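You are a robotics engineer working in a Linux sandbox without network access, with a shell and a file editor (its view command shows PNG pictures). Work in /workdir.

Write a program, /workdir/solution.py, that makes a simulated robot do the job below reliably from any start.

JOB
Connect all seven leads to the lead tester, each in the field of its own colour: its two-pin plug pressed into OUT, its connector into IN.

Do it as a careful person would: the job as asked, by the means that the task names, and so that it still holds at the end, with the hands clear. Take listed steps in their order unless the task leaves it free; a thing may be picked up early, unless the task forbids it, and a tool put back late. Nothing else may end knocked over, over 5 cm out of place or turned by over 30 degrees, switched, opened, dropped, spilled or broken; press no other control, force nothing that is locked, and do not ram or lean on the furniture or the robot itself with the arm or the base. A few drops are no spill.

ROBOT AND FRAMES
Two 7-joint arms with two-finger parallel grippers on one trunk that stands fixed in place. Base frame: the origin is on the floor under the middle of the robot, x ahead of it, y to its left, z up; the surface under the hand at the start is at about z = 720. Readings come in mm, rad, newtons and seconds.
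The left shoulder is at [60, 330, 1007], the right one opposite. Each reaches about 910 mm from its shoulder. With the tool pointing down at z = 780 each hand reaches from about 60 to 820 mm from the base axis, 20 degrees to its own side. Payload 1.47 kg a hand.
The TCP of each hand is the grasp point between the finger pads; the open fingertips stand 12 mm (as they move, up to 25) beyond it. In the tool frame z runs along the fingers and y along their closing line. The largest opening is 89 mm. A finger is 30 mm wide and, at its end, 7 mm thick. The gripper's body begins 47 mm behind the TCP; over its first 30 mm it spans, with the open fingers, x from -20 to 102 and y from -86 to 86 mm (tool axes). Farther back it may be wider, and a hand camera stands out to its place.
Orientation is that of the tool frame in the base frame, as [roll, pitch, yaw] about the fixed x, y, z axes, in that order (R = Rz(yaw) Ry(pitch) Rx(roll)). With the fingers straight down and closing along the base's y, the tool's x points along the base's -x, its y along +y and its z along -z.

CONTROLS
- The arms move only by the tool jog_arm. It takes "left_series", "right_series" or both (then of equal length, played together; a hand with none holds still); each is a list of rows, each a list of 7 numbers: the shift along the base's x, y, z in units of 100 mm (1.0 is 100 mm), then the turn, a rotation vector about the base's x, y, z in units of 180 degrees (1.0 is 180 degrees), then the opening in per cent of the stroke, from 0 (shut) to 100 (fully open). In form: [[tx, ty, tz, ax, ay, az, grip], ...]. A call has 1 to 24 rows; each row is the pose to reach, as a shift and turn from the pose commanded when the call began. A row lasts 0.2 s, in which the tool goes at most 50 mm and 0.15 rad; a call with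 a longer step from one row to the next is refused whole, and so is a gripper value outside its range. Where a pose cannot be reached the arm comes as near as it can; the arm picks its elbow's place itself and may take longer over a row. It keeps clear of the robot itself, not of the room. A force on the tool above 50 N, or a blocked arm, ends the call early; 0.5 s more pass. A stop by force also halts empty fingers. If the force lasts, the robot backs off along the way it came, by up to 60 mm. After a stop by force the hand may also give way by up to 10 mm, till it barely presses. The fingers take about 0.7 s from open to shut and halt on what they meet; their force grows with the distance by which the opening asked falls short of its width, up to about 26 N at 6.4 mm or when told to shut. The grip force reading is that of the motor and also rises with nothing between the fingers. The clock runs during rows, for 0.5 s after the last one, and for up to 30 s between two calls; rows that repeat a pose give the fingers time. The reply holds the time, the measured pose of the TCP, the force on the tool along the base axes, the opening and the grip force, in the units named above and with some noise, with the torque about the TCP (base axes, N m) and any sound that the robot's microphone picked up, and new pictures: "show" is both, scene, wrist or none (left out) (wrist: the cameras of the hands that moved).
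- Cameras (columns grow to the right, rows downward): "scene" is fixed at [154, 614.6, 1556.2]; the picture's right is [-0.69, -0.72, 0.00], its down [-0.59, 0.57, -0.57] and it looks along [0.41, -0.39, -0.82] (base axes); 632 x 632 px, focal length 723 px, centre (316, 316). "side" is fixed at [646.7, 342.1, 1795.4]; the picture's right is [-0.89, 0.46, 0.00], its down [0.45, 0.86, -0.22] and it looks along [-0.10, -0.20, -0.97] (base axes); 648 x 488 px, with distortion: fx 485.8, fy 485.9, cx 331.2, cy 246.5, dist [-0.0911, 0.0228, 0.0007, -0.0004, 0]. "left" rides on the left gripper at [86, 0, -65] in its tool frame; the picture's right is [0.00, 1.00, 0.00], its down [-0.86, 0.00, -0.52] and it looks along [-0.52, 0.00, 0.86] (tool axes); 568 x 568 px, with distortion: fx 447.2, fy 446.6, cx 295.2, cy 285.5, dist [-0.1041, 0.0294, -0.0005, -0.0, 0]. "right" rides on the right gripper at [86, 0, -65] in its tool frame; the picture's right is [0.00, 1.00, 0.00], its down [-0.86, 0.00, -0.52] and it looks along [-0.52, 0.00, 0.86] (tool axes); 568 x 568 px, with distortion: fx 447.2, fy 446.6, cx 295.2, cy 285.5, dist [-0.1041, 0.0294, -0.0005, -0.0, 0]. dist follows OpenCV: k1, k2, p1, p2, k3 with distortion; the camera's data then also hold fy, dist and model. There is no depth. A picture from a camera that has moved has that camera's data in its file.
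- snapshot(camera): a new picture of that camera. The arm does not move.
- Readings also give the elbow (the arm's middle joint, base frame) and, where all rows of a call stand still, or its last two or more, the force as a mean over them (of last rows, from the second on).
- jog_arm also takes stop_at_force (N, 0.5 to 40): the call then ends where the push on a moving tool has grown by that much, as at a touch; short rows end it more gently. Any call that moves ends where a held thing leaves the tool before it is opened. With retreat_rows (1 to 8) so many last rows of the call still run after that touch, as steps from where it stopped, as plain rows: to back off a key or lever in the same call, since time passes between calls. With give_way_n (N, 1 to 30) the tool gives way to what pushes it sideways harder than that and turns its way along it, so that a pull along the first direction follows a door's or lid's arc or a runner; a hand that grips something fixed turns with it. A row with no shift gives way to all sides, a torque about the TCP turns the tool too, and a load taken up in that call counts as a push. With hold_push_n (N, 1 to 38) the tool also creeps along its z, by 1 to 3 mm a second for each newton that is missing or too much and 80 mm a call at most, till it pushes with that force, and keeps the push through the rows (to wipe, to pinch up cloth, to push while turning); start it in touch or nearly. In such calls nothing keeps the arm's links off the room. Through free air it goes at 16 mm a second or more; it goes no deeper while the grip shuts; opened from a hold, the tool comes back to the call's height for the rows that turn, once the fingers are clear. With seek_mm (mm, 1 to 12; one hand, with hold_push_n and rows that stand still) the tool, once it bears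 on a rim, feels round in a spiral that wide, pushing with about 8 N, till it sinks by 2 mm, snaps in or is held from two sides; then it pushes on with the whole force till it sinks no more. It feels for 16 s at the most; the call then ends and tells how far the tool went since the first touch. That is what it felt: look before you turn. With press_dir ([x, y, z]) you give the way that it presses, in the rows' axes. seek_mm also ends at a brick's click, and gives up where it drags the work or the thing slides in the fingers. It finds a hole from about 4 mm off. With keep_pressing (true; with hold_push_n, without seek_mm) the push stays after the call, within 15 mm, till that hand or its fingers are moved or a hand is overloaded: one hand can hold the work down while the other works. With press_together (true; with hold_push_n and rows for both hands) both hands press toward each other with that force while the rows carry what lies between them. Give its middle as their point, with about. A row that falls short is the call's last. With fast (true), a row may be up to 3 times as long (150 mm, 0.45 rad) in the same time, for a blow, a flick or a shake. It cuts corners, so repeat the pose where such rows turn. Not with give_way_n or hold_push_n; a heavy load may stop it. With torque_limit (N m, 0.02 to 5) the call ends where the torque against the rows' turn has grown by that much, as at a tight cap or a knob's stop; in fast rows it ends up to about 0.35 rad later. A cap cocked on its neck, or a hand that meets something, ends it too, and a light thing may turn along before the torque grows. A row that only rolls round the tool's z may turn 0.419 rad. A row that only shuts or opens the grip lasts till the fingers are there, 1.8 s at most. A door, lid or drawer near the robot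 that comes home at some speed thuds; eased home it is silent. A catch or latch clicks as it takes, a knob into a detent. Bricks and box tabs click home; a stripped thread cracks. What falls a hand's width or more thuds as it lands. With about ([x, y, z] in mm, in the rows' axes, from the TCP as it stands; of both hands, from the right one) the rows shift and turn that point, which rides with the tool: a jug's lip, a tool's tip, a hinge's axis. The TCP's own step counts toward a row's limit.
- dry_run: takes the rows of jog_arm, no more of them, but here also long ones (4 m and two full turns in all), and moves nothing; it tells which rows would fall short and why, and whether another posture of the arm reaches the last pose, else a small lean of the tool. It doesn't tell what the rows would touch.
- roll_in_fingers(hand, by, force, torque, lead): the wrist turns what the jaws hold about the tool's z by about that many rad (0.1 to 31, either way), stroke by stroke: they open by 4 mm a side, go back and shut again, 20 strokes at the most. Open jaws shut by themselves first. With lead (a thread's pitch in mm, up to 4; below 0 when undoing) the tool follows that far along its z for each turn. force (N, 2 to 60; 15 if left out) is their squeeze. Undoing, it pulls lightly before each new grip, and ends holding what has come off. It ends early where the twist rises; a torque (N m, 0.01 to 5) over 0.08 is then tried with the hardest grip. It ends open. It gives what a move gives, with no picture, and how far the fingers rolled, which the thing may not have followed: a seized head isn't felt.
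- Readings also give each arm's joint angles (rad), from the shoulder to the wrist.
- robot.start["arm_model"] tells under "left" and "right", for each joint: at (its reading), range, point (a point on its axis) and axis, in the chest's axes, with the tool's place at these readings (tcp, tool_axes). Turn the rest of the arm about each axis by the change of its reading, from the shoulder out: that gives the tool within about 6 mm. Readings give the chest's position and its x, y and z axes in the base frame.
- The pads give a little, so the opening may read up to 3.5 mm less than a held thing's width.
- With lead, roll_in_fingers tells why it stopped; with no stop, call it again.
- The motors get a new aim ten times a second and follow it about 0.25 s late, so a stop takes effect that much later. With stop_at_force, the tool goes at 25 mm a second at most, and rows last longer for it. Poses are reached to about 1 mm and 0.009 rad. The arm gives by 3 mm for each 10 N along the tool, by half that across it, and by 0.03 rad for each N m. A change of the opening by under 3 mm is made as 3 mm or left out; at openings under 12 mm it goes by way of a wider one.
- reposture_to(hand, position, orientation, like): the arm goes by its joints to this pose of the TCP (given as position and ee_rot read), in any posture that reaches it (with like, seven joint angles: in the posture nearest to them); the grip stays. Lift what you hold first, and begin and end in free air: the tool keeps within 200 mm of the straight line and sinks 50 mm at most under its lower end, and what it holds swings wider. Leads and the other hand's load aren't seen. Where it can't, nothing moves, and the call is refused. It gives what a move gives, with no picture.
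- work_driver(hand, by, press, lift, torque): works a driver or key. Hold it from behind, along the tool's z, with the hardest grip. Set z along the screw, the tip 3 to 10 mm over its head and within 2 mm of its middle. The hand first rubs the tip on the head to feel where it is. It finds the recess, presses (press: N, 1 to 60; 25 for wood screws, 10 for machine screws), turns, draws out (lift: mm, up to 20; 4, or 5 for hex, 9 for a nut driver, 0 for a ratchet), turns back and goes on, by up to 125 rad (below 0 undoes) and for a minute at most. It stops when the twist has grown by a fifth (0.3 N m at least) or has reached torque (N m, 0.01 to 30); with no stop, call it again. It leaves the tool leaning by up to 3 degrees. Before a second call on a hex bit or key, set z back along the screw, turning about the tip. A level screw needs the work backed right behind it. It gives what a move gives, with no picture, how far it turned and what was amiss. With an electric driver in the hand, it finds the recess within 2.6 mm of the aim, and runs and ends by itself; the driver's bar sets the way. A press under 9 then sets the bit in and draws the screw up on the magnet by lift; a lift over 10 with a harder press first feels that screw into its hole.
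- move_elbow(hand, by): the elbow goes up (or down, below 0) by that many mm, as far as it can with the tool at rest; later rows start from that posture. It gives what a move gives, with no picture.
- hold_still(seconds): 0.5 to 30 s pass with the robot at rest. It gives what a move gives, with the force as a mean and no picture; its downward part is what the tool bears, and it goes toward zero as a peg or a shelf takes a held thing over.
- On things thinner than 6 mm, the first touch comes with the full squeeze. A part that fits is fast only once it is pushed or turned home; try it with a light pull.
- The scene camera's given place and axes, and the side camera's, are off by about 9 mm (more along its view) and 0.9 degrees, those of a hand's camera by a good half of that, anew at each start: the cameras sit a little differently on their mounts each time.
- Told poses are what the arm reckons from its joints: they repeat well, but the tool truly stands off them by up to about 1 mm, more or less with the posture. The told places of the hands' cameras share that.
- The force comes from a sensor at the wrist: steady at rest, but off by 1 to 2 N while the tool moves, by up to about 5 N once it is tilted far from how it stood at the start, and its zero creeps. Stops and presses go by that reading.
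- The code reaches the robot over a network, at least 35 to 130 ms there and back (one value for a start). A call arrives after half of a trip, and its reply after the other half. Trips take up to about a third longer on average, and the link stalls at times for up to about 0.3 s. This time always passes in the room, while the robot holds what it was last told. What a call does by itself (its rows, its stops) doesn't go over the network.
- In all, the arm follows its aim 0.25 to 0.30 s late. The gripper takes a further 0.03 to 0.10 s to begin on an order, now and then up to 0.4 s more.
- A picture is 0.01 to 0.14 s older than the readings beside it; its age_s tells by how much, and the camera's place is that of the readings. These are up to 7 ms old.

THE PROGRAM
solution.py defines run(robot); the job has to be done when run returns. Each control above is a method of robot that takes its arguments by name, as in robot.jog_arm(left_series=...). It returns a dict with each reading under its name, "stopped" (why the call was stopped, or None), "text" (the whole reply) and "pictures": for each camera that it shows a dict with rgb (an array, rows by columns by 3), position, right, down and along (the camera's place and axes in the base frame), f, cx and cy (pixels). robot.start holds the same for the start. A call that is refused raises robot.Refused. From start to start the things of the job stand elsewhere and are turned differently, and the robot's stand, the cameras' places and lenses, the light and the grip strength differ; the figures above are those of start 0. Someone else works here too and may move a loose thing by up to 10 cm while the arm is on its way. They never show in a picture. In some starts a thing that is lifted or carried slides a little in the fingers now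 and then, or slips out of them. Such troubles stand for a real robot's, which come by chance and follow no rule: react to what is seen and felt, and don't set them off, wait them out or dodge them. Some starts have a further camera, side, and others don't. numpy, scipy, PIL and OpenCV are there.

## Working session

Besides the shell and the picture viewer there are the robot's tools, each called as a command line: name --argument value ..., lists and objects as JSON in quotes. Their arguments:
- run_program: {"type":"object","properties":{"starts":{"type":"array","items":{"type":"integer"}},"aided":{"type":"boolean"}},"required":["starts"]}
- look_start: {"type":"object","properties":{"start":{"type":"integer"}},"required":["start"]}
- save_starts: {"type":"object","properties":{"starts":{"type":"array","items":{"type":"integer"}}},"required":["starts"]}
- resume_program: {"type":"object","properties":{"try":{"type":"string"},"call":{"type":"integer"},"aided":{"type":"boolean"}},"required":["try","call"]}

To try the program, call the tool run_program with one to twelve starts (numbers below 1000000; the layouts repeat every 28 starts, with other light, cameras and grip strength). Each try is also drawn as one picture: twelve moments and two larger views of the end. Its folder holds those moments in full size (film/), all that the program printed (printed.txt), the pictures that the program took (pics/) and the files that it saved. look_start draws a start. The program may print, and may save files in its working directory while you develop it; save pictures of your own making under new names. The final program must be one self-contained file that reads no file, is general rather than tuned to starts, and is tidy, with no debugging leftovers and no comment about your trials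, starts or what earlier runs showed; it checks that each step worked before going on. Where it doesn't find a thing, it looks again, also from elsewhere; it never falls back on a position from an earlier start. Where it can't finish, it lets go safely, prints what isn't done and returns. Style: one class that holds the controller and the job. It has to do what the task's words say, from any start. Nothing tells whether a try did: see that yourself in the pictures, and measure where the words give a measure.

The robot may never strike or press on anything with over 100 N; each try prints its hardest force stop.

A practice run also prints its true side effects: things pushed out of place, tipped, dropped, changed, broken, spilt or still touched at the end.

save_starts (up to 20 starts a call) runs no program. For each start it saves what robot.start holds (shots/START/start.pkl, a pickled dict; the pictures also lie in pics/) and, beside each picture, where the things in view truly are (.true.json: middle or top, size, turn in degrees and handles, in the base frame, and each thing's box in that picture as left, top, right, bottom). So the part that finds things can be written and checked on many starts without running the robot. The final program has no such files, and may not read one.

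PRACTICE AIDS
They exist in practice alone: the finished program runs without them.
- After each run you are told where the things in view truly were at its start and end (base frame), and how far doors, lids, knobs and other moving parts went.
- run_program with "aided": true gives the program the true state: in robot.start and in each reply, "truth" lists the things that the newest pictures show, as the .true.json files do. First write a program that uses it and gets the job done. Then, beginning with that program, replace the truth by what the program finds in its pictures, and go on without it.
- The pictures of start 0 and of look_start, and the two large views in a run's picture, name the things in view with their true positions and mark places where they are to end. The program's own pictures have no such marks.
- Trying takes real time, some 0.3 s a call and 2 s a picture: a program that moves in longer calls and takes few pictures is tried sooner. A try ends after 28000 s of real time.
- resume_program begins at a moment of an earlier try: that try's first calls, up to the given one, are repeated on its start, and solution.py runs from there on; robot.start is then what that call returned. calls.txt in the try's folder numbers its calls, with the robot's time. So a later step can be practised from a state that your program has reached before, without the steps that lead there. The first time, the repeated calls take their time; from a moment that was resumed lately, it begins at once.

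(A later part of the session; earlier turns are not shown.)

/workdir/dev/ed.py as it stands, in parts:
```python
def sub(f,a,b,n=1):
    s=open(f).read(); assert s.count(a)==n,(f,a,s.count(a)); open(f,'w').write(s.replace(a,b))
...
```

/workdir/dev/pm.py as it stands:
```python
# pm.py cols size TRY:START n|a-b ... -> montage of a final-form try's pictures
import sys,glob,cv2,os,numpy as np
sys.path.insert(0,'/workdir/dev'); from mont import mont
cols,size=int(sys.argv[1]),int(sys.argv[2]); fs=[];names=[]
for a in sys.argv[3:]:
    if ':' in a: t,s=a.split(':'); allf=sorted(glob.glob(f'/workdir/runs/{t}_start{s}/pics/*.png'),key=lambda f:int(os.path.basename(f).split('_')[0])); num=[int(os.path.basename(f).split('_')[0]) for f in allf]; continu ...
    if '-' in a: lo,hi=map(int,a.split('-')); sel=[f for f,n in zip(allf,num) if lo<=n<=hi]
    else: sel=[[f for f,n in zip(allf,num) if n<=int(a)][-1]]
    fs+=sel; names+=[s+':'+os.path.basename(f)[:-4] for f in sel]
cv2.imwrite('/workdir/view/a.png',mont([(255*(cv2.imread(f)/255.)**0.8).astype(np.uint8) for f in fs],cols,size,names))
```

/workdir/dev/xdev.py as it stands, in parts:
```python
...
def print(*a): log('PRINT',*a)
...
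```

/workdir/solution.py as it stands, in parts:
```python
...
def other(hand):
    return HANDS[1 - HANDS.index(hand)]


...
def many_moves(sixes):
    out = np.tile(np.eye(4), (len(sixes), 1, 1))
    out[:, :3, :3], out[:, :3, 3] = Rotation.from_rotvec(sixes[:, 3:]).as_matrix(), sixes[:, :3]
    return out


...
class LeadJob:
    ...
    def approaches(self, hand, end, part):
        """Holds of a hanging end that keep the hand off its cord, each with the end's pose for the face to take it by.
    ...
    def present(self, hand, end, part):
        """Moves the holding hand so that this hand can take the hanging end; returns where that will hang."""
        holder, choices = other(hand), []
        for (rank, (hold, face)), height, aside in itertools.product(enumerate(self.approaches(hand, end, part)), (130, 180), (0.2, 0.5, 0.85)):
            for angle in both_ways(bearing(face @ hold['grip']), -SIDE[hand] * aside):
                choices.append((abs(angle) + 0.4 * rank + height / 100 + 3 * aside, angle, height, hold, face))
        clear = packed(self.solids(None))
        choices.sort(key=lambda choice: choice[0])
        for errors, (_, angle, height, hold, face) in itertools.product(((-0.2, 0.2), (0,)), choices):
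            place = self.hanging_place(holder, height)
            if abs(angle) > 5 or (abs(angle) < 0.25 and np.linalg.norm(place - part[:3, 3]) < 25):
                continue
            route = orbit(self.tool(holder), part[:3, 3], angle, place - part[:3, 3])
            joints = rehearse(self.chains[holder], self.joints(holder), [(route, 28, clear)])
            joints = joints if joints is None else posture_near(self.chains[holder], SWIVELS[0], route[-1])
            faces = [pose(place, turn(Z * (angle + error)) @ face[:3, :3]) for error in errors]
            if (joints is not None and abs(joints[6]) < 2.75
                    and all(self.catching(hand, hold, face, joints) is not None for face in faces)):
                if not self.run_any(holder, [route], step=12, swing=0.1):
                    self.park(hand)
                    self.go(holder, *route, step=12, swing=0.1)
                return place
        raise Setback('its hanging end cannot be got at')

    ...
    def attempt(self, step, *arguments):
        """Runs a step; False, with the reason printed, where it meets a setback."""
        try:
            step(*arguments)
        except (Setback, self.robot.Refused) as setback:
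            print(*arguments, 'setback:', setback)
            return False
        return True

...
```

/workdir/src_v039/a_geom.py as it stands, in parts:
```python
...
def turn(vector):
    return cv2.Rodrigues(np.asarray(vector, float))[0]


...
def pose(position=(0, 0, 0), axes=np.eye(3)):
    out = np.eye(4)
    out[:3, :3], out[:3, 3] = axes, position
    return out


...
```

View /workdir/view/a.png

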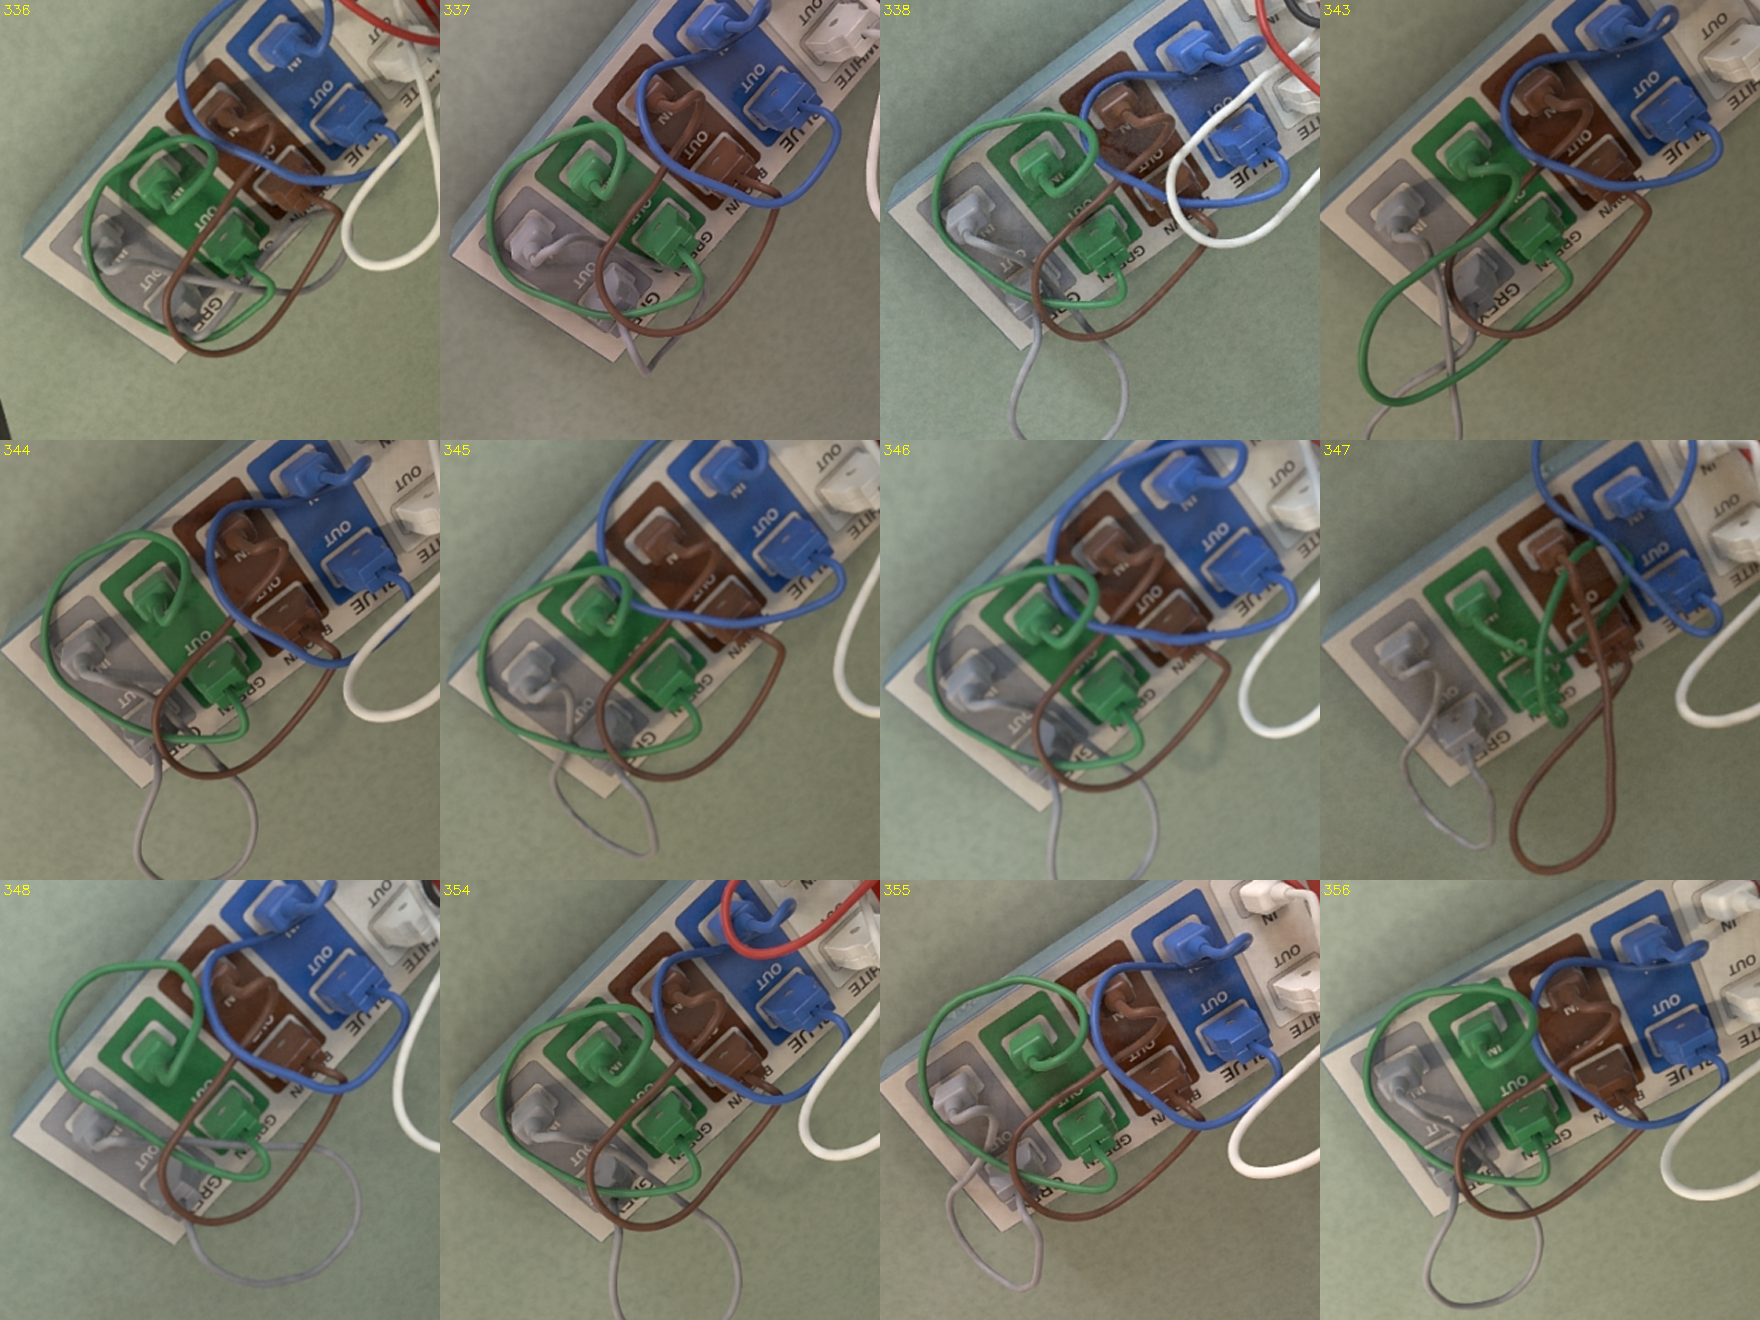

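```bash
cd /workdir; python - <<'E'
import ast,re,collections
s=open('solution.py').read(); t=ast.parse(s)
names=[]
for n in t.body:
    if isinstance(n,(ast.FunctionDef,ast.ClassDef)): names.append(n.name)
    if isinstance(n,ast.ClassDef): names+=[m.name for m in n.body if isinstance(m,ast.FunctionDef)]
    if isinstance(n,ast.Assign):
        for x in ast.walk(n.targets[0]):
            if isinstance(x,ast.Name): names.append(x.id)
    if isinstance(n,(ast.Import,ast.ImportFrom)): names+=[a.asname or a.name for a in n.names]
use=collections.Counter([x.id for x in ast.walk(t) if isinstance(x,ast.Name) and isinstance(x.ctx,ast.Load)]+[x.attr for x in ast.walk(t) if isinstance(x,ast.Attribute)])
print('unused',[n for n in names if not use[n]])
for f in ast.walk(t):
    if isinstance(f,ast.FunctionDef):
        st={x.id for x in ast.walk(f) if isinstance(x,ast.Name) and isinstance(x.ctx,ast.Store)}|{a.arg for a in f.args.args}
        ld={x.id for x in ast.walk(f) if isinstance(x,ast.Name) and isinstance(x.ctx,ast.Load)}
        if st-ld-{'_','self'}: print(f.name,st-ld-{'_','self'})
print('long',[(i+1,len(l)) for i,l in enumerate(s.split('\n')) if len(l)>135])
print(re.findall(r'.*(?:open\(|pickle|truth|debug|TODO|start \d|trial|layout).*',s))
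E
cat src/a_geom.py src/b_tester.py; sed -n 1,58p src/c_arm.py; cat src/f_room.py
```

```text
unused ['__init__']
long [(861, 138), (1745, 144)]
[]
import functools
import itertools

import numpy as np
import cv2
from scipy.optimize import least_squares
from scipy.spatial import cKDTree
from scipy.spatial.transform import Rotation

X, Y, Z = np.eye(3)
HANDS = ('left', 'right')
SIDE = {'left': 1, 'right': -1}
OPEN = 88.9
DOWN = np.diag([-1.0, 1.0, -1.0])
TABLE = 720.0


# ---------------------------------------------------------------- geometry
# A pose is a 4 x 4 matrix in mm.

def turn(vector):
    return cv2.Rodrigues(np.asarray(vector, float))[0]


def turn_vector(matrix):
    return Rotation.from_matrix(matrix[:3, :3]).as_rotvec()


def pose(position=(0, 0, 0), axes=np.eye(3)):
    out = np.eye(4)
    out[:3, :3], out[:3, 3] = axes, position
    return out


def inverse(T):
    return pose(-T[:3, :3].T @ T[:3, 3], T[:3, :3].T)


def apply(T, points):
    return np.asarray(points, float) @ T[:3, :3].T + T[:3, 3]


def shifted(T, by):
    return pose(T[:3, 3] + by, T[:3, :3])


def small_move(six):
    return pose(six[:3], turn(six[3:6]))


def flat_pose(x, y, z, yaw):
    return pose((x, y, z), turn(Z * yaw))


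def yaw_of(T):
    return np.arctan2(T[1, 0], T[0, 0])


def unit(vector):
    return vector / max(np.linalg.norm(vector), 1e-9)


def distance(A, B):
    """How far two poses are apart: mm and rad."""
    return np.linalg.norm(A[:3, 3] - B[:3, 3]), np.linalg.norm(turn_vector(A @ inverse(B)))


def is_near(A, B, mm, rad):
    return bool((np.array(distance(A, B)) < (mm, rad)).all())


# ---------------------------------------------------------------- cameras
# A view is a dict: a hand camera's picture freed of distortion, the camera's pose as told and as calibrated,
# and the mask of the pixels that are blind (outside the picture or on the fingers).

SIZE, FOCUS = 640, 447.0
LENS = np.array([[FOCUS, 0, SIZE / 2], [0, FOCUS, SIZE / 2], [0, 0, 1]])
RAYS = (np.stack([*np.meshgrid(np.arange(SIZE), np.arange(SIZE)), np.ones((SIZE, SIZE))], -1)
        @ np.linalg.inv(LENS).T).astype(np.float32)
CAMERA = np.array([86.0, 0.0, -65.0])


def make_view(picture, hand, tool, gap, mount):
    u, _, vt = np.linalg.svd(np.array([picture[k] for k in ('right', 'down', 'along')], float).T)
    lens = np.array([[picture['f'], 0, picture['cx']], [0, picture.get('fy', picture['f']), picture['cy']], [0, 0, 1]])
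    places = cv2.initUndistortRectifyMap(lens, np.array(picture.get('dist', np.zeros(5)), float), None, LENS,
                                         (SIZE, SIZE), cv2.CV_32FC2)[0]
    rgb = np.ascontiguousarray(picture['rgb'])
    view = {'rgb': cv2.remap(rgb, places, None, cv2.INTER_CUBIC, borderMode=cv2.BORDER_REPLICATE),
            'outside': ((places < 1) | (places > np.array(rgb.shape[1::-1]) - 2)).any(-1),
            'told': pose(picture['position'], u @ vt), 'hand': hand, 'tool': tool, 'gap': gap}
    return mounted(view, mount)


def mounted(view, mount):
    """Sets the camera's pose, and what follows from it, for a correction of its mount."""
    view['pose'] = view['told'] @ mount
    fingers = covered(view, *(apply(view['tool'], block) for block in finger_blocks(view['gap'])))
    view['blind'] = cv2.dilate(fingers, np.ones((11, 11), np.uint8)) | view['outside']
    view['blind'][[0, -1]] = view['blind'][:, [0, -1]] = 1
    return view


def project(camera, points):
    q = apply(inverse(camera), points)
    return np.clip(q[..., :2] / np.maximum(q[..., 2:], 5.0), -9, 9) * FOCUS + SIZE / 2


def covered(view, *bodies):
    """Mask of the pixels that show these convex bodies (each a set of points in the base frame)."""
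    mask = np.zeros((SIZE, SIZE), np.uint8)
    for points in bodies:
        cv2.fillConvexPoly(mask, cv2.convexHull(np.round(project(view['pose'], points)).astype(np.int32)), 1)
    return mask


def open_sight(view, pixels):
    return sample(view['blind'], pixels) == 0


def sample(image, pixels):
    pixels = pixels.astype(np.float32)
    return cv2.remap(image, pixels[..., 0], pixels[..., 1], cv2.INTER_LINEAR, borderMode=cv2.BORDER_REPLICATE)


def grid(x0, x1, y0, y1, step):
    """Points of a plane's patch; rows run along x and columns along y."""
    x, y = np.meshgrid(np.arange(x0, x1 + step / 2, step), np.arange(y0, y1 + step / 2, step), indexing='ij')
    return np.stack([x, y, np.zeros_like(x)], -1)


def box_points(half_x, half_y, z0, z1, step):
    """A list of points that fill a box."""
    return (grid(-half_x, half_x, -half_y, half_y, step)[:, :, None] + Z * np.arange(z0, z1 + 1, step)[:, None]).reshape(-1, 3)


def peak(score):
    """Place (row, column; between the cells) and height of a map's maximum."""
    at = np.array(np.unravel_index(np.argmax(score), score.shape))
    fine = at.astype(float)
    for axis, step in enumerate(np.eye(2, dtype=int)):
        if 0 < at[axis] < score.shape[axis] - 1:
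            a, b, c = score[tuple(at - step)], score[tuple(at)], score[tuple(at + step)]
            fine[axis] += 0.5 * (a - c) / min(a - 2 * b + c, -1e-9)
    return fine, float(score[tuple(at)])


# ---------------------------------------------------------------- the tester
# Its frame lies on its top at the middle field's OUT: x away from the IN row, y along the row.

FIELDS = ('grey', 'green', 'brown', 'blue', 'white', 'red', 'black')
FIELD_PAINT = {'grey': (150, 150, 152), 'green': (50, 135, 70), 'brown': (110, 62, 42), 'blue': (50, 95, 180),
               'white': (235, 235, 230), 'red': (195, 45, 42), 'black': (42, 42, 45)}
PITCH = 48.0
IN_ROW = -56.0
PIN_OFFSET = 9.5
TESTER_HEIGHT = 55.0
TESTER_NEAR, TESTER_FAR, TESTER_END = -82.0, 34.0, 178.0


def socket_place(colour, kind):
    return np.array([0.0 if kind == 'plug' else IN_ROW, PITCH * (FIELDS.index(colour) - 3), 0.0])


def opening_places():
    """Middles of the 21 openings: per field the two holes of OUT, then IN."""
    return np.array([socket_place(colour, kind) + side * PIN_OFFSET * Y for colour in FIELDS
                     for kind, side in (('plug', -1), ('plug', 1), ('connector', 0))])


OPENINGS = opening_places()


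def panel_picture(points):
    """Colours of the tester's top at points of its frame."""
    x, y = points[..., 0], points[..., 1]
    index = np.clip(np.round(y / PITCH) + 3, 0, 6).astype(int)
    side = np.abs(y - PITCH * (index - 3))
    out = np.full(x.shape + (3,), 205.0, np.float32)
    field = (side < 21.5) & (x > -75) & (x < 18.5)
    out[field] = np.array([FIELD_PAINT[c] for c in FIELDS])[index[field]]
    out[((side < 17) & (np.abs(x) < 10)) | ((side < 14) & (np.abs(x - IN_ROW) < 9))] = 215
    out[(np.hypot(side - PIN_OFFSET, x) < 2.65) | ((side < 9) & (np.abs(x - IN_ROW) < 4.75))] = 30
    return out


def contrast(rgb):
    """Brightness and two colour differences, on a logarithmic scale."""
    r, g, b = np.moveaxis(np.log(rgb.astype(np.float32) + 12), -1, 0)
    return np.stack([(r + g + b) / 3, r - g, b - (r + g) / 2], -1)


def find_tester(views, last=None, step=3.0):
    """Rough pose of the tester and how well its panel matches (up to 1); it is looked for near its last pose, if any."""
    plane = grid(250, 980, -480, 640, step) + Z * (TABLE + TESTER_HEIGHT)
    top, weight = np.zeros(plane.shape, np.float32), np.zeros(plane.shape[:2], np.float32)
    for view in views:
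        pixels = project(view['pose'], plane)
        seen = open_sight(view, pixels) / np.linalg.norm(plane - view['pose'][:3, 3], axis=-1).astype(np.float32)
        better = seen > weight
        top[better] = sample(contrast(cv2.GaussianBlur(view['rgb'], (0, 0), 1.2)), pixels)[better]
        weight = np.maximum(weight, seen)
    top[weight == 0] = np.median(top[weight > 0], axis=0)
    top -= cv2.GaussianBlur(top, (0, 0), 30 / step)
    patch = grid(-150, 150, -201, 201, step)
    middle = X * (TESTER_NEAR + TESTER_FAR) / 2
    best = (-1.0, None)
    places = plane[:1 - len(patch), :1 - len(patch[0])] - patch[0, 0]
    for yaw in np.radians(np.arange(-40, 41, 2.0)):
        local = patch @ turn(Z * yaw) + middle
        mask = ((np.abs(local[..., 0] - middle[0]) < 54) & (np.abs(local[..., 1]) < 174)).astype(np.float32)
        model = cv2.GaussianBlur(contrast(panel_picture(local)), (0, 0), 0.6)
        model = (model - model[mask > 0].mean(0)) * mask[..., None]
        power = cv2.matchTemplate((top ** 2).sum(-1), mask, cv2.TM_CCORR)
        score = cv2.matchTemplate(top, model, cv2.TM_CCORR) / np.sqrt((power + 20) * (model ** 2).sum())
        if last is not None:
            away = np.linalg.norm(places - apply(last, middle), axis=-1) + 100 * abs(yaw - yaw_of(last))
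            score *= np.interp(away, (8, 16, 140, 200), (1.3, 1, 1, 0))
        at, height = peak(score)
        if height > best[0]:
            best = (height, pose(places[0, 0] + np.append(at * step, 0), turn(Z * yaw)) @ pose(-middle))
    return best[1], best[0]


def opening_template(half_x, half_y, step, is_pocket):
    fine = grid(-half_x - step * 0.375, half_x + step * 0.375, -half_y - step * 0.375, half_y + step * 0.375, step / 4)
    x, y = fine[..., 0], fine[..., 1]
    dark = (np.abs(x) < 4.75) & (np.abs(y) < 9) if is_pocket else np.hypot(x, y) < 2.65
    return cv2.GaussianBlur(cv2.resize(1 - dark.astype(np.float32), None, fx=0.25, fy=0.25,
                                       interpolation=cv2.INTER_AREA), (0, 0), 0.5 / step)


def see_openings(view, tester, reach):
    """Indices and pixels of the openings that show unhidden within reach (mm) of where they are expected."""
    step = 0.25
    grey = cv2.cvtColor(view['rgb'], cv2.COLOR_RGB2GRAY).astype(np.float32)
    found = {}
    for is_pocket, half_x, half_y in ((False, 5.5, 5.5), (True, 7.5, 12.0)):
        template = opening_template(half_x, half_y, step, is_pocket)
        patch = grid(-half_x - reach, half_x + reach, -half_y - reach, half_y + reach, step)
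        for index, place in enumerate(OPENINGS):
            if (index % 3 == 2) != is_pocket:
                continue
            corners = project(view['pose'], apply(tester, place + grid(-6, 6, -6, 6, 12)))
            if not open_sight(view, corners).all():
                continue
            image = sample(grey, project(view['pose'], apply(tester, place + patch)))
            at, height = peak(cv2.matchTemplate(image, template, cv2.TM_CCOEFF_NORMED))
            offset = np.append(at * step - reach, 0)
            if height > 0.85 and np.abs(offset).max() < reach - step:
                found[index] = project(view['pose'], apply(tester, place + offset))
    order = sorted(found)
    return np.array(order, int), np.array([found[k] for k in order]).reshape(-1, 2)


def fit_tester(view, tester, indices, pixels, freedom):
    """The tester's pose that explains the seen openings; freedom: how far each of its 6 values may stray."""
    def misfit(six):
        moved = tester @ small_move(six * freedom)
        return np.append((project(view['pose'], apply(moved, OPENINGS[indices])) - pixels).ravel() / 0.3, six)
    fit = least_squares(misfit, np.zeros(6), loss='soft_l1')
    errors = np.linalg.norm(fit.fun[:-6].reshape(-1, 2), axis=1) * 0.3
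    return tester @ small_move(fit.x * freedom), errors


def track_tester(view, tester, reach=8.0):
    """The tester's pose in one view and the openings that agree with it, or None."""
    for reach, freedom in ((reach, (9, 9, 2, 0.005, 0.005, 0.04)), (2.5, (3, 3, 3, 0.01, 0.01, 0.02))):
        indices, pixels = see_openings(view, tester, reach)
        if len(indices) < 3:
            return None
        tester, errors = fit_tester(view, tester, indices, pixels, np.array(freedom))
    good = errors < 1.5
    return (tester, indices[good], pixels[good]) if good.sum() >= 3 else None


def followed(views, tester):
    """The tester's pose: as it was, unless some views clearly show its openings elsewhere."""
    found, _ = find_tester(views, tester)
    tracks = [track_tester(view, tester if is_near(found, tester, 5, 0.04) else found, 10.0) for view in views]
    for found, indices, _ in sorted(filter(None, tracks), key=lambda track: len(track[1]))[-1:]:
        if np.linalg.norm(apply(found, OPENINGS[indices]) - apply(tester, OPENINGS[indices]), axis=1).mean() > 4:
            return flat_pose(*found[:2, 3], tester[2, 3], yaw_of(found))
    return tester


def calibrate(sightings, tester):
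    """Fit the cameras' mounts and the tester's pose to sightings: (view, indices, pixels)."""
    mount_spread = np.array([5, 5, 5, 0.01, 0.01, 0.01])
    arm_spread = np.array([0.4, 0.4, 0.4, 0.001, 0.001, 0.001])

    def unpack(values):
        found = flat_pose(*(tester[:2, 3] + values[:2]), TABLE + TESTER_HEIGHT + values[2] * 3,
                          yaw_of(tester) + values[3] * 0.01)
        return found, {hand: small_move(values[4 + 6 * k:10 + 6 * k] * mount_spread) for k, hand in enumerate(HANDS)}

    def misfit(values):
        found, mounts = unpack(values)
        out = [values[2:3], values[4:]]
        for (view, indices, pixels), stray in zip(sightings, values[16:].reshape(-1, 6)):
            camera = view['told'] @ mounts[view['hand']] @ small_move(stray * arm_spread)
            out.append((project(camera, apply(found, OPENINGS[indices])) - pixels).ravel() / 0.3)
        return np.concatenate(out)

    return unpack(least_squares(misfit, np.zeros(16 + 6 * len(sightings)), loss='soft_l1', f_scale=2.0).x)


# ---------------------------------------------------------------- the arms
# The same joint angles give mirrored postures of the two arms.

PARKED = np.array([-0.55, -1.05, 0.0, 2.35, 0.0, 1.8, -2.0])
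SWIVELS = [np.array([0.4 + 0.8 * k, 0.3, -k, 1.7, 0.3 * k, 1.2, -2.0]) for k in (0.0, 0.6, -0.6, 1.2, -1.2)]
LEANING = [np.array([0.4 + 0.8 * k, 0.45, -k, 2.2, -k, -0.3, -2.4]) for k in (0.6, 1.0, 0.2, -0.6)]
TRAVEL_HEIGHT = TABLE + 280
GENTLE = (16.0, 0.09)


def arm_chain(start, hand):
    """The arm's joints and tool in the base frame, at the joint readings 'at'."""
    model = start['arm_model'][hand]
    chest = pose(start['chest position'], np.array(start['chest axes'], float).T)
    axes = np.array([unit(chest[:3, :3] @ a) for a in np.array(model['axis'], float)])
    cross = np.array([np.cross(np.eye(3), a) for a in axes])
    return {'at': np.array(model['at']), 'range': np.array(model['range']), 'axes': axes,
            'cross': cross, 'square': cross @ cross, 'points': apply(chest, model['point']),
            'tool': chest @ pose(model['tcp'], np.array(model['tool_axes'], float).T)}


def arm_at(chain, joints):
    """Tool pose, and a point on and the direction of each joint's axis."""
    change = (joints - chain['at'])[:, None, None]
    turns = np.eye(3) + np.sin(change) * chain['cross'] + (1 - np.cos(change)) * chain['square']
    R, t, points, axes = np.eye(3), np.zeros(3), [], []
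    for point, axis, own in zip(chain['points'], chain['axes'], turns):
        points.append(R @ point + t)
        axes.append(R @ axis)
        R = R @ own
        t = points[-1] - R @ point
    return pose(t, R) @ chain['tool'], np.array(points), np.array(axes)


def follow(chain, joints, goal):
    """Joints after the arm has followed its aim to a nearby pose, the tool's pose, and the joints' places and axes."""
    low, high = chain['range'].T
    at, points, axes = arm_at(chain, joints)
    for _ in range(3):
        error = np.append((goal[:3, 3] - at[:3, 3]) / 1000, cv2.Rodrigues(goal[:3, :3] @ at[:3, :3].T)[0])
        if error @ error < 1e-7:
            break
        lever = (at[:3, 3] - points) / 1000
        jacobian = np.hstack([axes[:, [1, 2, 0]] * lever[:, [2, 0, 1]] - axes[:, [2, 0, 1]] * lever[:, [1, 2, 0]], axes]).T
        for _ in range(2):
            change = jacobian.T @ np.linalg.solve(jacobian @ jacobian.T + 2e-4 * np.eye(6), error)
            beyond = (joints + change < low) | (joints + change > high)
            if not beyond.any():
                break
            jacobian = jacobian * ~beyond
        joints = np.clip(joints + change, low, high)
        at, points, axes = arm_at(chain, joints)
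    return joints, at, (points, axes)


def step_count(start, target, step, swing):
    return int(np.ceil(max(*np.divide(distance(start, target), (step, swing)), 0.5)))


# ---------------------------------------------------------------- the room
# An obstacle is a block: (pose of its middle, half sizes).

def block(frame, x0, x1, y0, y1, z0, z1):
    low, high = np.array([(x0, y0, z0), (x1, y1, z1)], float)
    return frame @ pose((low + high) / 2), (high - low) / 2


def packed(blocks):
    return np.array([inverse(frame)[:3] for frame, _ in blocks]), np.array([half for _, half in blocks])


def clearance(balls, obstacles, axis=None):
    """The least distance between balls and packed blocks (with axis 1: each block); below 0 where they cut."""
    frames, halves = obstacles
    beyond = np.abs(frames[:, :, :3] @ balls[:, :3].T + frames[:, :, 3:]) - halves[..., None]
    return (np.sqrt((np.maximum(beyond, 0) ** 2).sum(1)) + np.minimum(beyond.max(1), 0) - balls[:, 3]).min(axis)


def eased(blocks, balls):
    """Packed blocks; those that some balls cut already are shrunk, so that the balls can get away from them."""
    frames, halves = packed(blocks)
    return frames, halves + 1.5 * np.minimum(clearance(balls, (frames, halves), 1) - 2, 0)[:, None]


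def walls(left):
    """The table, the wall on its left, the shelf over its far side and the robot's mast."""
    return [block(np.eye(4), *sides) for sides in (
        (-200, 1500, -1500, 1500, 0, TABLE), (-500, 1500, left, 1500, 0, 2500),
        (700, 1500, -1500, 1500, 1340, 2500), (-200, -20, -70, 70, 0, 1800))]


def map_table(views, tester, parts, step=5.0):
    """The table's left edge, and blocks round the other things that stand on it."""
    plane = grid(100, 1150, -800, 900, step) + Z * TABLE
    bare, seen = np.zeros((2,) + plane.shape[:2], bool)
    for view in views:
        pixels = project(view['pose'], plane)
        shown = open_sight(view, pixels) & (sample(view['depth'], pixels) > 9000)
        bare |= shown & (sample(view['bare'].astype(np.uint8), pixels) > 0)
        seen |= shown
    _, pieces, stats, _ = cv2.connectedComponentsWithStats(cv2.erode(bare.astype(np.uint8), np.ones((3, 3))), connectivity=4)
    x, y = plane[pieces == 1 + np.argmax(stats[1:, 4])][:, :2].T
    near, far, left = np.percentile(x, 0.2), np.percentile(x, 99.8), np.percentile(y[x > 350], 99.7)
    rest = seen & ~bare & (plane[..., 0] > near + 20) & (plane[..., 0] < far - 20) & (plane[..., 1] < left - 20)
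    local = apply(inverse(tester), plane)
    rest &= (np.abs(local[..., 0] + 24) > 90) | (np.abs(local[..., 1]) > TESTER_END + 30)
    for part in parts:
        rest &= np.linalg.norm(plane - part[:3, 3], axis=-1) > 45
    rest = cv2.morphologyEx(rest.astype(np.uint8), cv2.MORPH_OPEN, np.ones((4, 4)))
    things = []
    for outline in cv2.findContours(rest, cv2.RETR_EXTERNAL, cv2.CHAIN_APPROX_SIMPLE)[0]:
        points = plane[outline[:, 0, 1], outline[:, 0, 0], :2].astype(np.float32)
        middle, sides, degrees = cv2.minAreaRect(points)
        a, b = np.array(sides) / 2 + 8
        things.append(block(flat_pose(*middle, TABLE, np.radians(degrees)), -a, a, -b, b, 0, min(20 + 1.4 * min(a, b), 220)))
    return left, things
```

```bash
cd /workdir; cat dev/fp.py; sed -n '861p;1745p' solution.py; ls runs/039_start347/pics/*.png | xargs -n1 basename | tr '\n' ' ' | sed 's/.png//g;s/_left/l/g;s/_right/r/g'; echo; ls runs/039_start338/pics/*.png | xargs -n1 basename | tr '\n' ' ' | sed 's/.png//g;s/_left/l/g;s/_right/r/g'; cat runs/039_start347/pics/$(ls runs/039_start347/pics | grep json | tail -1)
```

```text
# exec -> Try('036',314): .job (after take_stock replayed from the pictures), .view(n)
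import sys,glob,os,json,pickle
exec(''.join(open(f).read() for f in sorted(glob.glob('/workdir/src/[a-h]*.py'))))
sys.path.insert(0,'/workdir/dev'); from mont import mont
CAMAX=np.array([[0,1,0],[-0.86,0,-0.52],[-0.52,0,0.86]]).T
_u,_,_v=np.linalg.svd(CAMAX); CAMT=pose(CAMERA,_u@_v)
class Try:
    def __init__(s,t,st):
        s.d=f'/workdir/runs/{t}_start{st}'; s.st=st
        s.files={int(os.path.basename(f).split('_')[0]):f for f in glob.glob(s.d+'/pics/*.png') if not os.path.basename(f).startswith('000')}
        s.nums=sorted(s.files)
        class R: start=pickle.load(open(f'/workdir/shots/{st%28}/start.pkl','rb'))
        j=s.job=LeadJob(R); 
        c=s.d+'/stock.pkl'
        if os.path.exists(c): vars(j).update(pickle.load(open(c,'rb'))); return
        it=iter(s.nums)
        j.visit=lambda *a,**k: True
        j.look=lambda hand: s.view(next(it),raw=True)
        j.take_stock(); del j.visit,j.look
        pickle.dump({k:v for k,v in vars(j).items() if k not in('robot','now')},open(c,'wb'))
    def view(s,n,raw=False,gap=OPEN):
        f=s.files[n]; p=json.load(open(f[:-3]+'json')); p['rgb']=cv2.imread(f)[...,::-1]; hand=f[:-4].split('_')[-1]; j=s.job
        u,_,vt=np.linalg.svd(np.array([p[k] for k in('right','down','along')],float).T)
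        v=make_view(p,hand,pose(p['position'],u@vt)@inverse(CAMT),gap,j.mounts[hand]); v['n']=n
        return v if raw else classify(v,j.tester,j.whites[hand])
def show(views,colour,job,parts=(),name='a',crop=None,size=400):
    ims=[]
    for v in views:
        s=job.sights([v],colour)[0]; a=v['rgb'][...,::-1].copy()
        for kind,part in parts:
            for b in part_blocks(kind,part): cv2.polylines(a,[cv2.convexHull(project(v['pose'],b).round().astype(np.int32))],True,(0,255,255),1)
        b=np.dstack([127+127*s['maps'][...,0]]*2+[127+127*s['maps'].max(-1)]).astype(np.uint8)
        if crop is not None:
            u,w=project(v['pose'],crop); r=int(70*FOCUS/np.linalg.norm(v['pose'][:3,3]-crop)); a,b=(cv2.getRectSubPix(i,(2*r,2*r),(float(u),float(w))) for i in(a,b))
        ims+=[a,b]
    cv2.imwrite(f'/workdir/view/{name}.png',mont(ims,4,size,[str(v.get('n')) for v in views for _ in 'ab']))
        seeds = pose(place, turn(Y * np.pi / 2)) @ many_moves(np.vstack([sixes * (2.5, 1.5, 1.5, 0, tilt, tilt) for tilt in (0.2, 0.55)]))
        for (rank, (hold, face)), height, aside in itertools.product(enumerate(self.approaches(hand, end, part)), (130, 180), (0.2, 0.5, 0.85)):
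000l 000r 000_scene 000_side 005l 007l 009l 012l 015r 018r 020r 022r 025r 027r 030r 032r 037l 042l 045l 047l 053r 072r 074r 080l 092l 094l 096l 099l 101l 102r 106r 107l 110r 125l 142r 153l 164l 166l 168l 170l 172l 173r 175r 176l 179r 192l 203r 221l 237l 239l 241l 250l 252l 254l 257l 259l 263l 271l 273l 276l 278l 280l 285r 294r 296r 298r 300r 302r 303l 308l 309r 311l 328l 339r 349l 362l 364l 366l 368l 370l 371r 373r 374l 379l 381l 383l 384r 386r 387l 389r 404l 414r 419r 438r 449r 451r 453r 455r 457r 458l 462l 463r 466l 480l 497r 507l 518l 520l 522l 524l 526l 527r 529r 530l 534l 536l 538l 540l 542l 543r 545r 546l 548r 563l 573r 581r 589r 591r 593r 596r 598r 600r 602r 603l 607l 608r 610l 630l 639r 649l 651l 655r 657r 
000l 000r 000_scene 000_side 006l 008l 010l 013l 016r 019r 021r 023r 026r 028r 030r 033r 038l 042l 045l 047l 053r 061r 064r 067r 069r 072r 074r 077r 079r 081r 082l 087l 088r 090l 110l 122r 134l 144l 146l 149l 151l 153l 154r 158r 159l 163l 165l 167l 168r 170r 171l 173r 191l 202r 214l 229l 231l 234l 241l 243l 246l 248l 250l 251r 255r 256l 258r 274l 285r 295l 306l 308l 310l 312l 314l 315r 319r 320l 324l 326l 328l 330l 332l 333r 335r 336l 338r 355l 370r 379r 387r 389r 391r 393r 396r 404r 406r 408r 410r 412r 427r 429r 434l 445l 447l 449l 451l 454l 455r 459r 460l 465r 479l 488r 499l 515l 517l 522l 531l 533l 535l 537l 539l 540r 544r 545l 547r 568l 577r 586r 588r 590r 592r 594r 596r 598r 600r 602r 613r 615r 617r 619r 621r 623r 625r 626l 630l 631r 633l 651l 660r 671l 673l 677r 679r {"position": [496.3, -32.8, 1114.5], "right": [0.5809, 0.814, 0.0062], "down": [0.8032, -0.5744, 0.1581], "along": [0.1322, -0.0869, -0.9875], "f": 447.2, "cx": 295.2, "cy": 285.5, "fy": 446.6, "dist": [-0.1041, 0.0294, -0.0005, -0.0, 0], "model": "radial", "age_s": 0.12}
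```

```bash
cd /workdir; sed -n '221,237p' runs/039_start347/calls.txt | tr '\n' ';'; echo; sed -n '259,296p' runs/039_start347/calls.txt | tr '\n' ';'; python dev/pm.py 6 300 039:347 203 221 241 254 257 259 263 273 278 280 285 039:338 379 393 396 404 412 427 429 434 455 459
```

```text
221 474.6 s snapshot;222 481.0 s jog_arm;223 482.8 s reposture_to;224 484.4 s jog_arm;225 484.4 s snapshot;226 486.4 s jog_arm;227 487.9 s jog_arm;228 488.9 s jog_arm;229 490.1 s jog_arm;230 492.4 s jog_arm;231 493.6 s jog_arm;232 494.8 s jog_arm;233 494.8 s snapshot;234 496.6 s jog_arm;235 496.6 s snapshot;236 501.8 s jog_arm;237 501.9 s snapshot;
259 554.5 s hold_still;260 554.6 s snapshot;261 555.9 s hold_still;262 555.9 s snapshot;263 556.0 s snapshot;264 557.2 s jog_arm;265 563.1 s reposture_to;266 563.9 s jog_arm;267 563.9 s snapshot;268 564.1 s snapshot;269 567.5 s jog_arm;270 567.5 s snapshot;271 569.0 s jog_arm;272 570.6 s jog_arm;273 571.9 s jog_arm;274 572.6 s jog_arm;275 583.2 s jog_arm;276 585.6 s jog_arm;277 587.8 s jog_arm;278 588.9 s reposture_to;279 589.9 s reposture_to;280 591.1 s reposture_to;281 592.2 s reposture_to;282 593.3 s reposture_to;283 600.9 s jog_arm;284 609.2 s jog_arm;285 617.2 s jog_arm;286 617.2 s snapshot;287 618.6 s jog_arm;288 622.9 s jog_arm;289 623.9 s jog_arm;290 625.1 s jog_arm;291 627.0 s jog_arm;292 628.2 s jog_arm;293 629.0 s jog_arm;294 631.0 s reposture_to;295 635.6 s jog_arm;296 635.7 s snapshot;
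```

View /workdir/view/a.png

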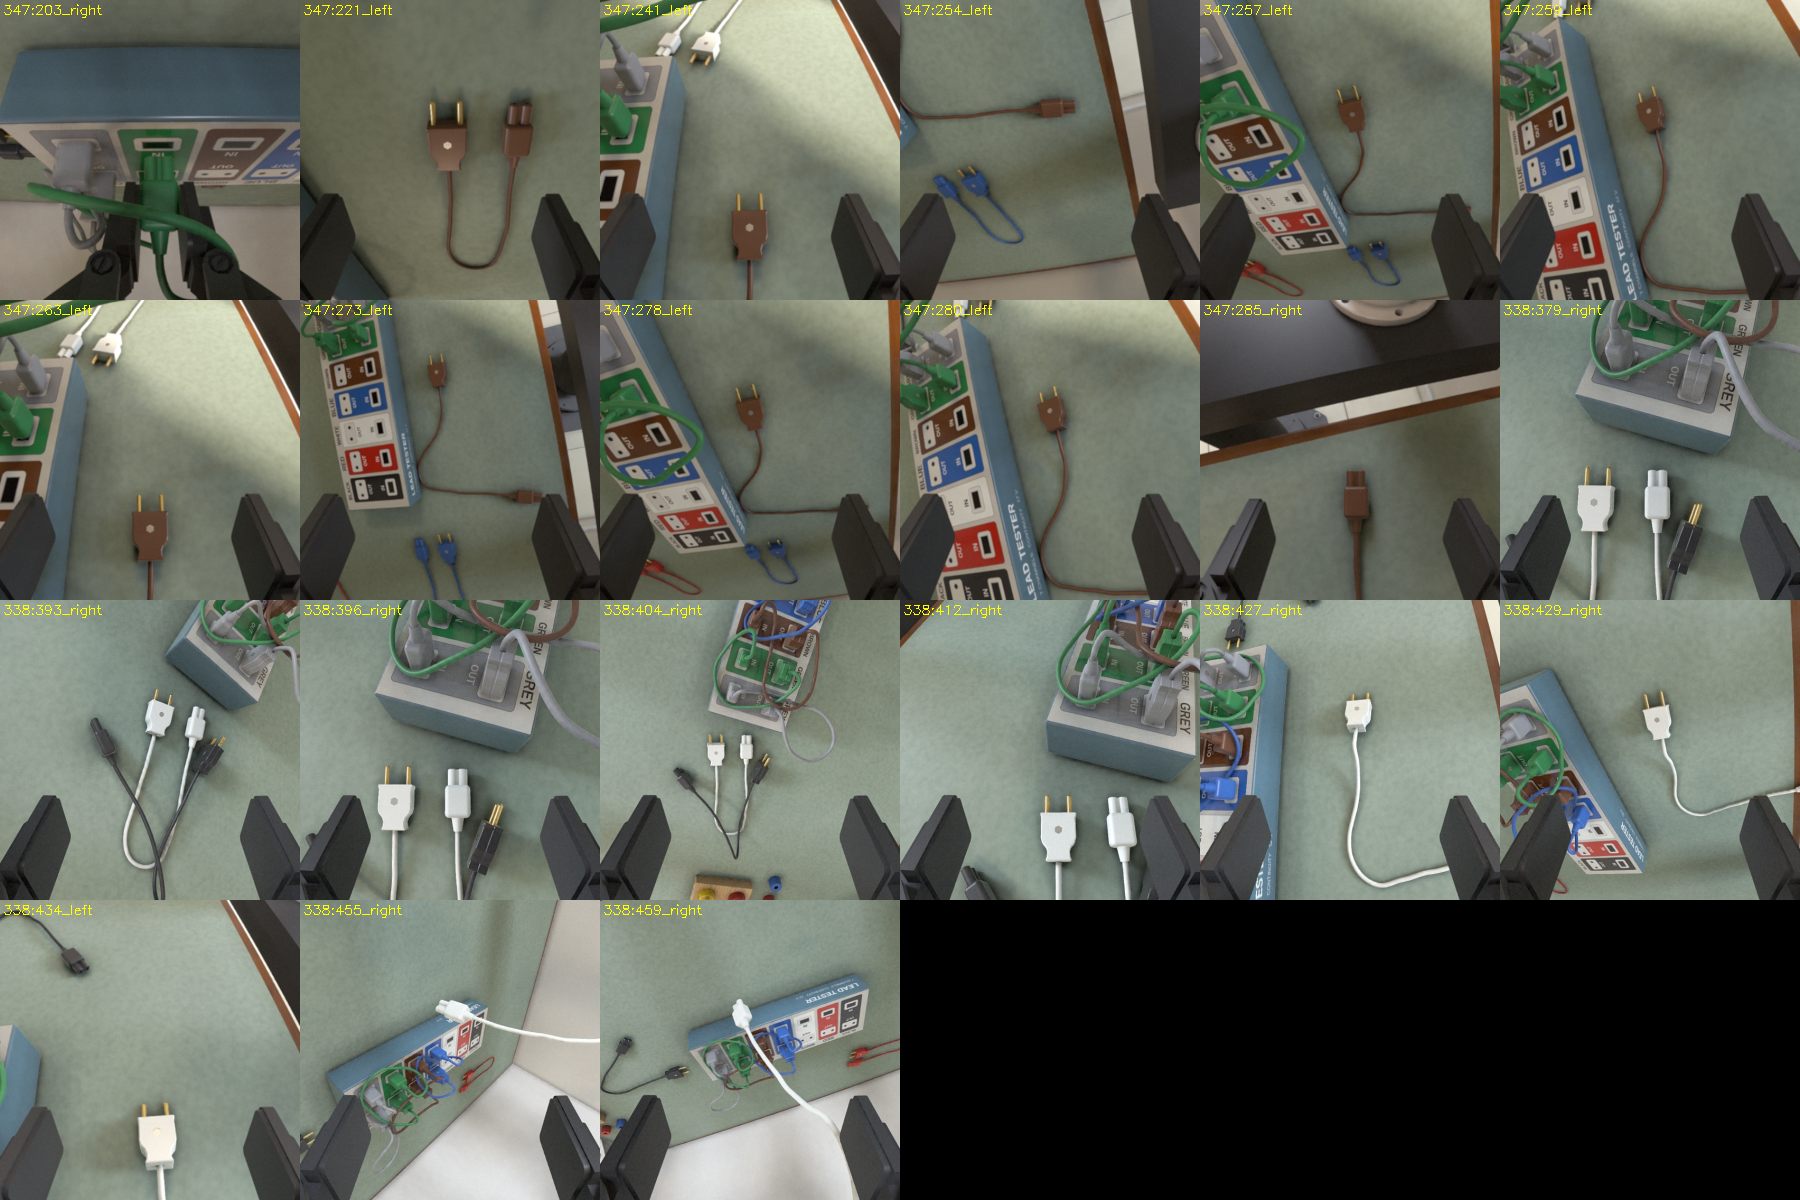

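```bash
cd /workdir; cat > /tmp/e2.py <<'E'
exec(open('/workdir/dev/ed.py').read())
sub(S,"""        seeds = pose(place, turn(Y * np.pi / 2)) @ many_moves(np.vstack([sixes * (2.5, 1.5, 1.5, 0, tilt, tilt) for tilt in (0.2, 0.55)]))
""","""        sways = np.vstack([sixes * (2.5, 1.5, 1.5, 0, tilt, tilt) for tilt in (0.2, 0.55)])
        seeds = pose(place, turn(Y * np.pi / 2)) @ many_moves(sways)
""")
sub(J,"""        holder, choices = other(hand), []
        for (rank, (hold, face)), height, aside in itertools.product(enumerate(self.approaches(hand, end, part)), (130, 180), (0.2, 0.5, 0.85)):
""","""        holder, ranked, choices = other(hand), enumerate(self.approaches(hand, end, part)), []
        for (rank, (hold, face)), height, aside in itertools.product(ranked, (130, 180), (0.2, 0.5, 0.85)):
""")
sub(J,"except (Setback, self.robot.Refused) as setback:","except (Setback, ValueError, self.robot.Refused) as setback:")
sub(J,'"""Runs a step; False, with the reason printed, where it meets a setback."""','"""Runs a step; False, with the reason printed, where it meets a setback, a fit breaks down or a call is refused."""')
sub('/workdir/src/a_geom.py',"import functools\nimport itertools\n\nimport numpy as np\nimport cv2\n",'"""Connects seven leads to the lead tester: each plug into OUT and each connector into IN of its own colour."""\nimport functools\nimport itertools\n\nimport cv2\nimport numpy as np\n')
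sub(T,'"""Fit the cameras','"""Fits the cameras')
E
python /tmp/e2.py; cat src/[a-m]*.py > solution.py; cp -r src src_v040; python -c "
import importlib.util as u; s=u.spec_from_file_location('s','/workdir/solution.py'); m=u.module_from_spec(s); s.loader.exec_module(m); print(m.run)"; rm -rf __pycache__; diff runs/039_start336/solution.py solution.py
```

```text
<function run at 0x7f44cbe6c720>
0a1
> """Connects seven leads to the lead tester: each plug into OUT and each connector into IN of its own colour."""
4d4
< import numpy as np
5a6
> import numpy as np
356c357
<     """Fit the cameras' mounts and the tester's pose to sightings: (view, indices, pixels)."""
---
>     """Fits the cameras' mounts and the tester's pose to sightings: (view, indices, pixels)."""
861c862,863
<         seeds = pose(place, turn(Y * np.pi / 2)) @ many_moves(np.vstack([sixes * (2.5, 1.5, 1.5, 0, tilt, tilt) for tilt in (0.2, 0.55)]))
---
>         sways = np.vstack([sixes * (2.5, 1.5, 1.5, 0, tilt, tilt) for tilt in (0.2, 0.55)])
>         seeds = pose(place, turn(Y * np.pi / 2)) @ many_moves(sways)
1744,1745c1746,1747
<         holder, choices = other(hand), []
<         for (rank, (hold, face)), height, aside in itertools.product(enumerate(self.approaches(hand, end, part)), (130, 180), (0.2, 0.5, 0.85)):
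---
>         holder, ranked, choices = other(hand), enumerate(self.approaches(hand, end, part)), []
>         for (rank, (hold, face)), height, aside in itertools.product(ranked, (130, 180), (0.2, 0.5, 0.85)):
1987c1989
<         """Runs a step; False, with the reason printed, where it meets a setback."""
---
>         """Runs a step; False, with the reason printed, where it meets a setback, a fit breaks down or a call is refused."""
1990c1992
<         except (Setback, self.robot.Refused) as setback:
---
>         except (Setback, ValueError, self.robot.Refused) as setback:
```

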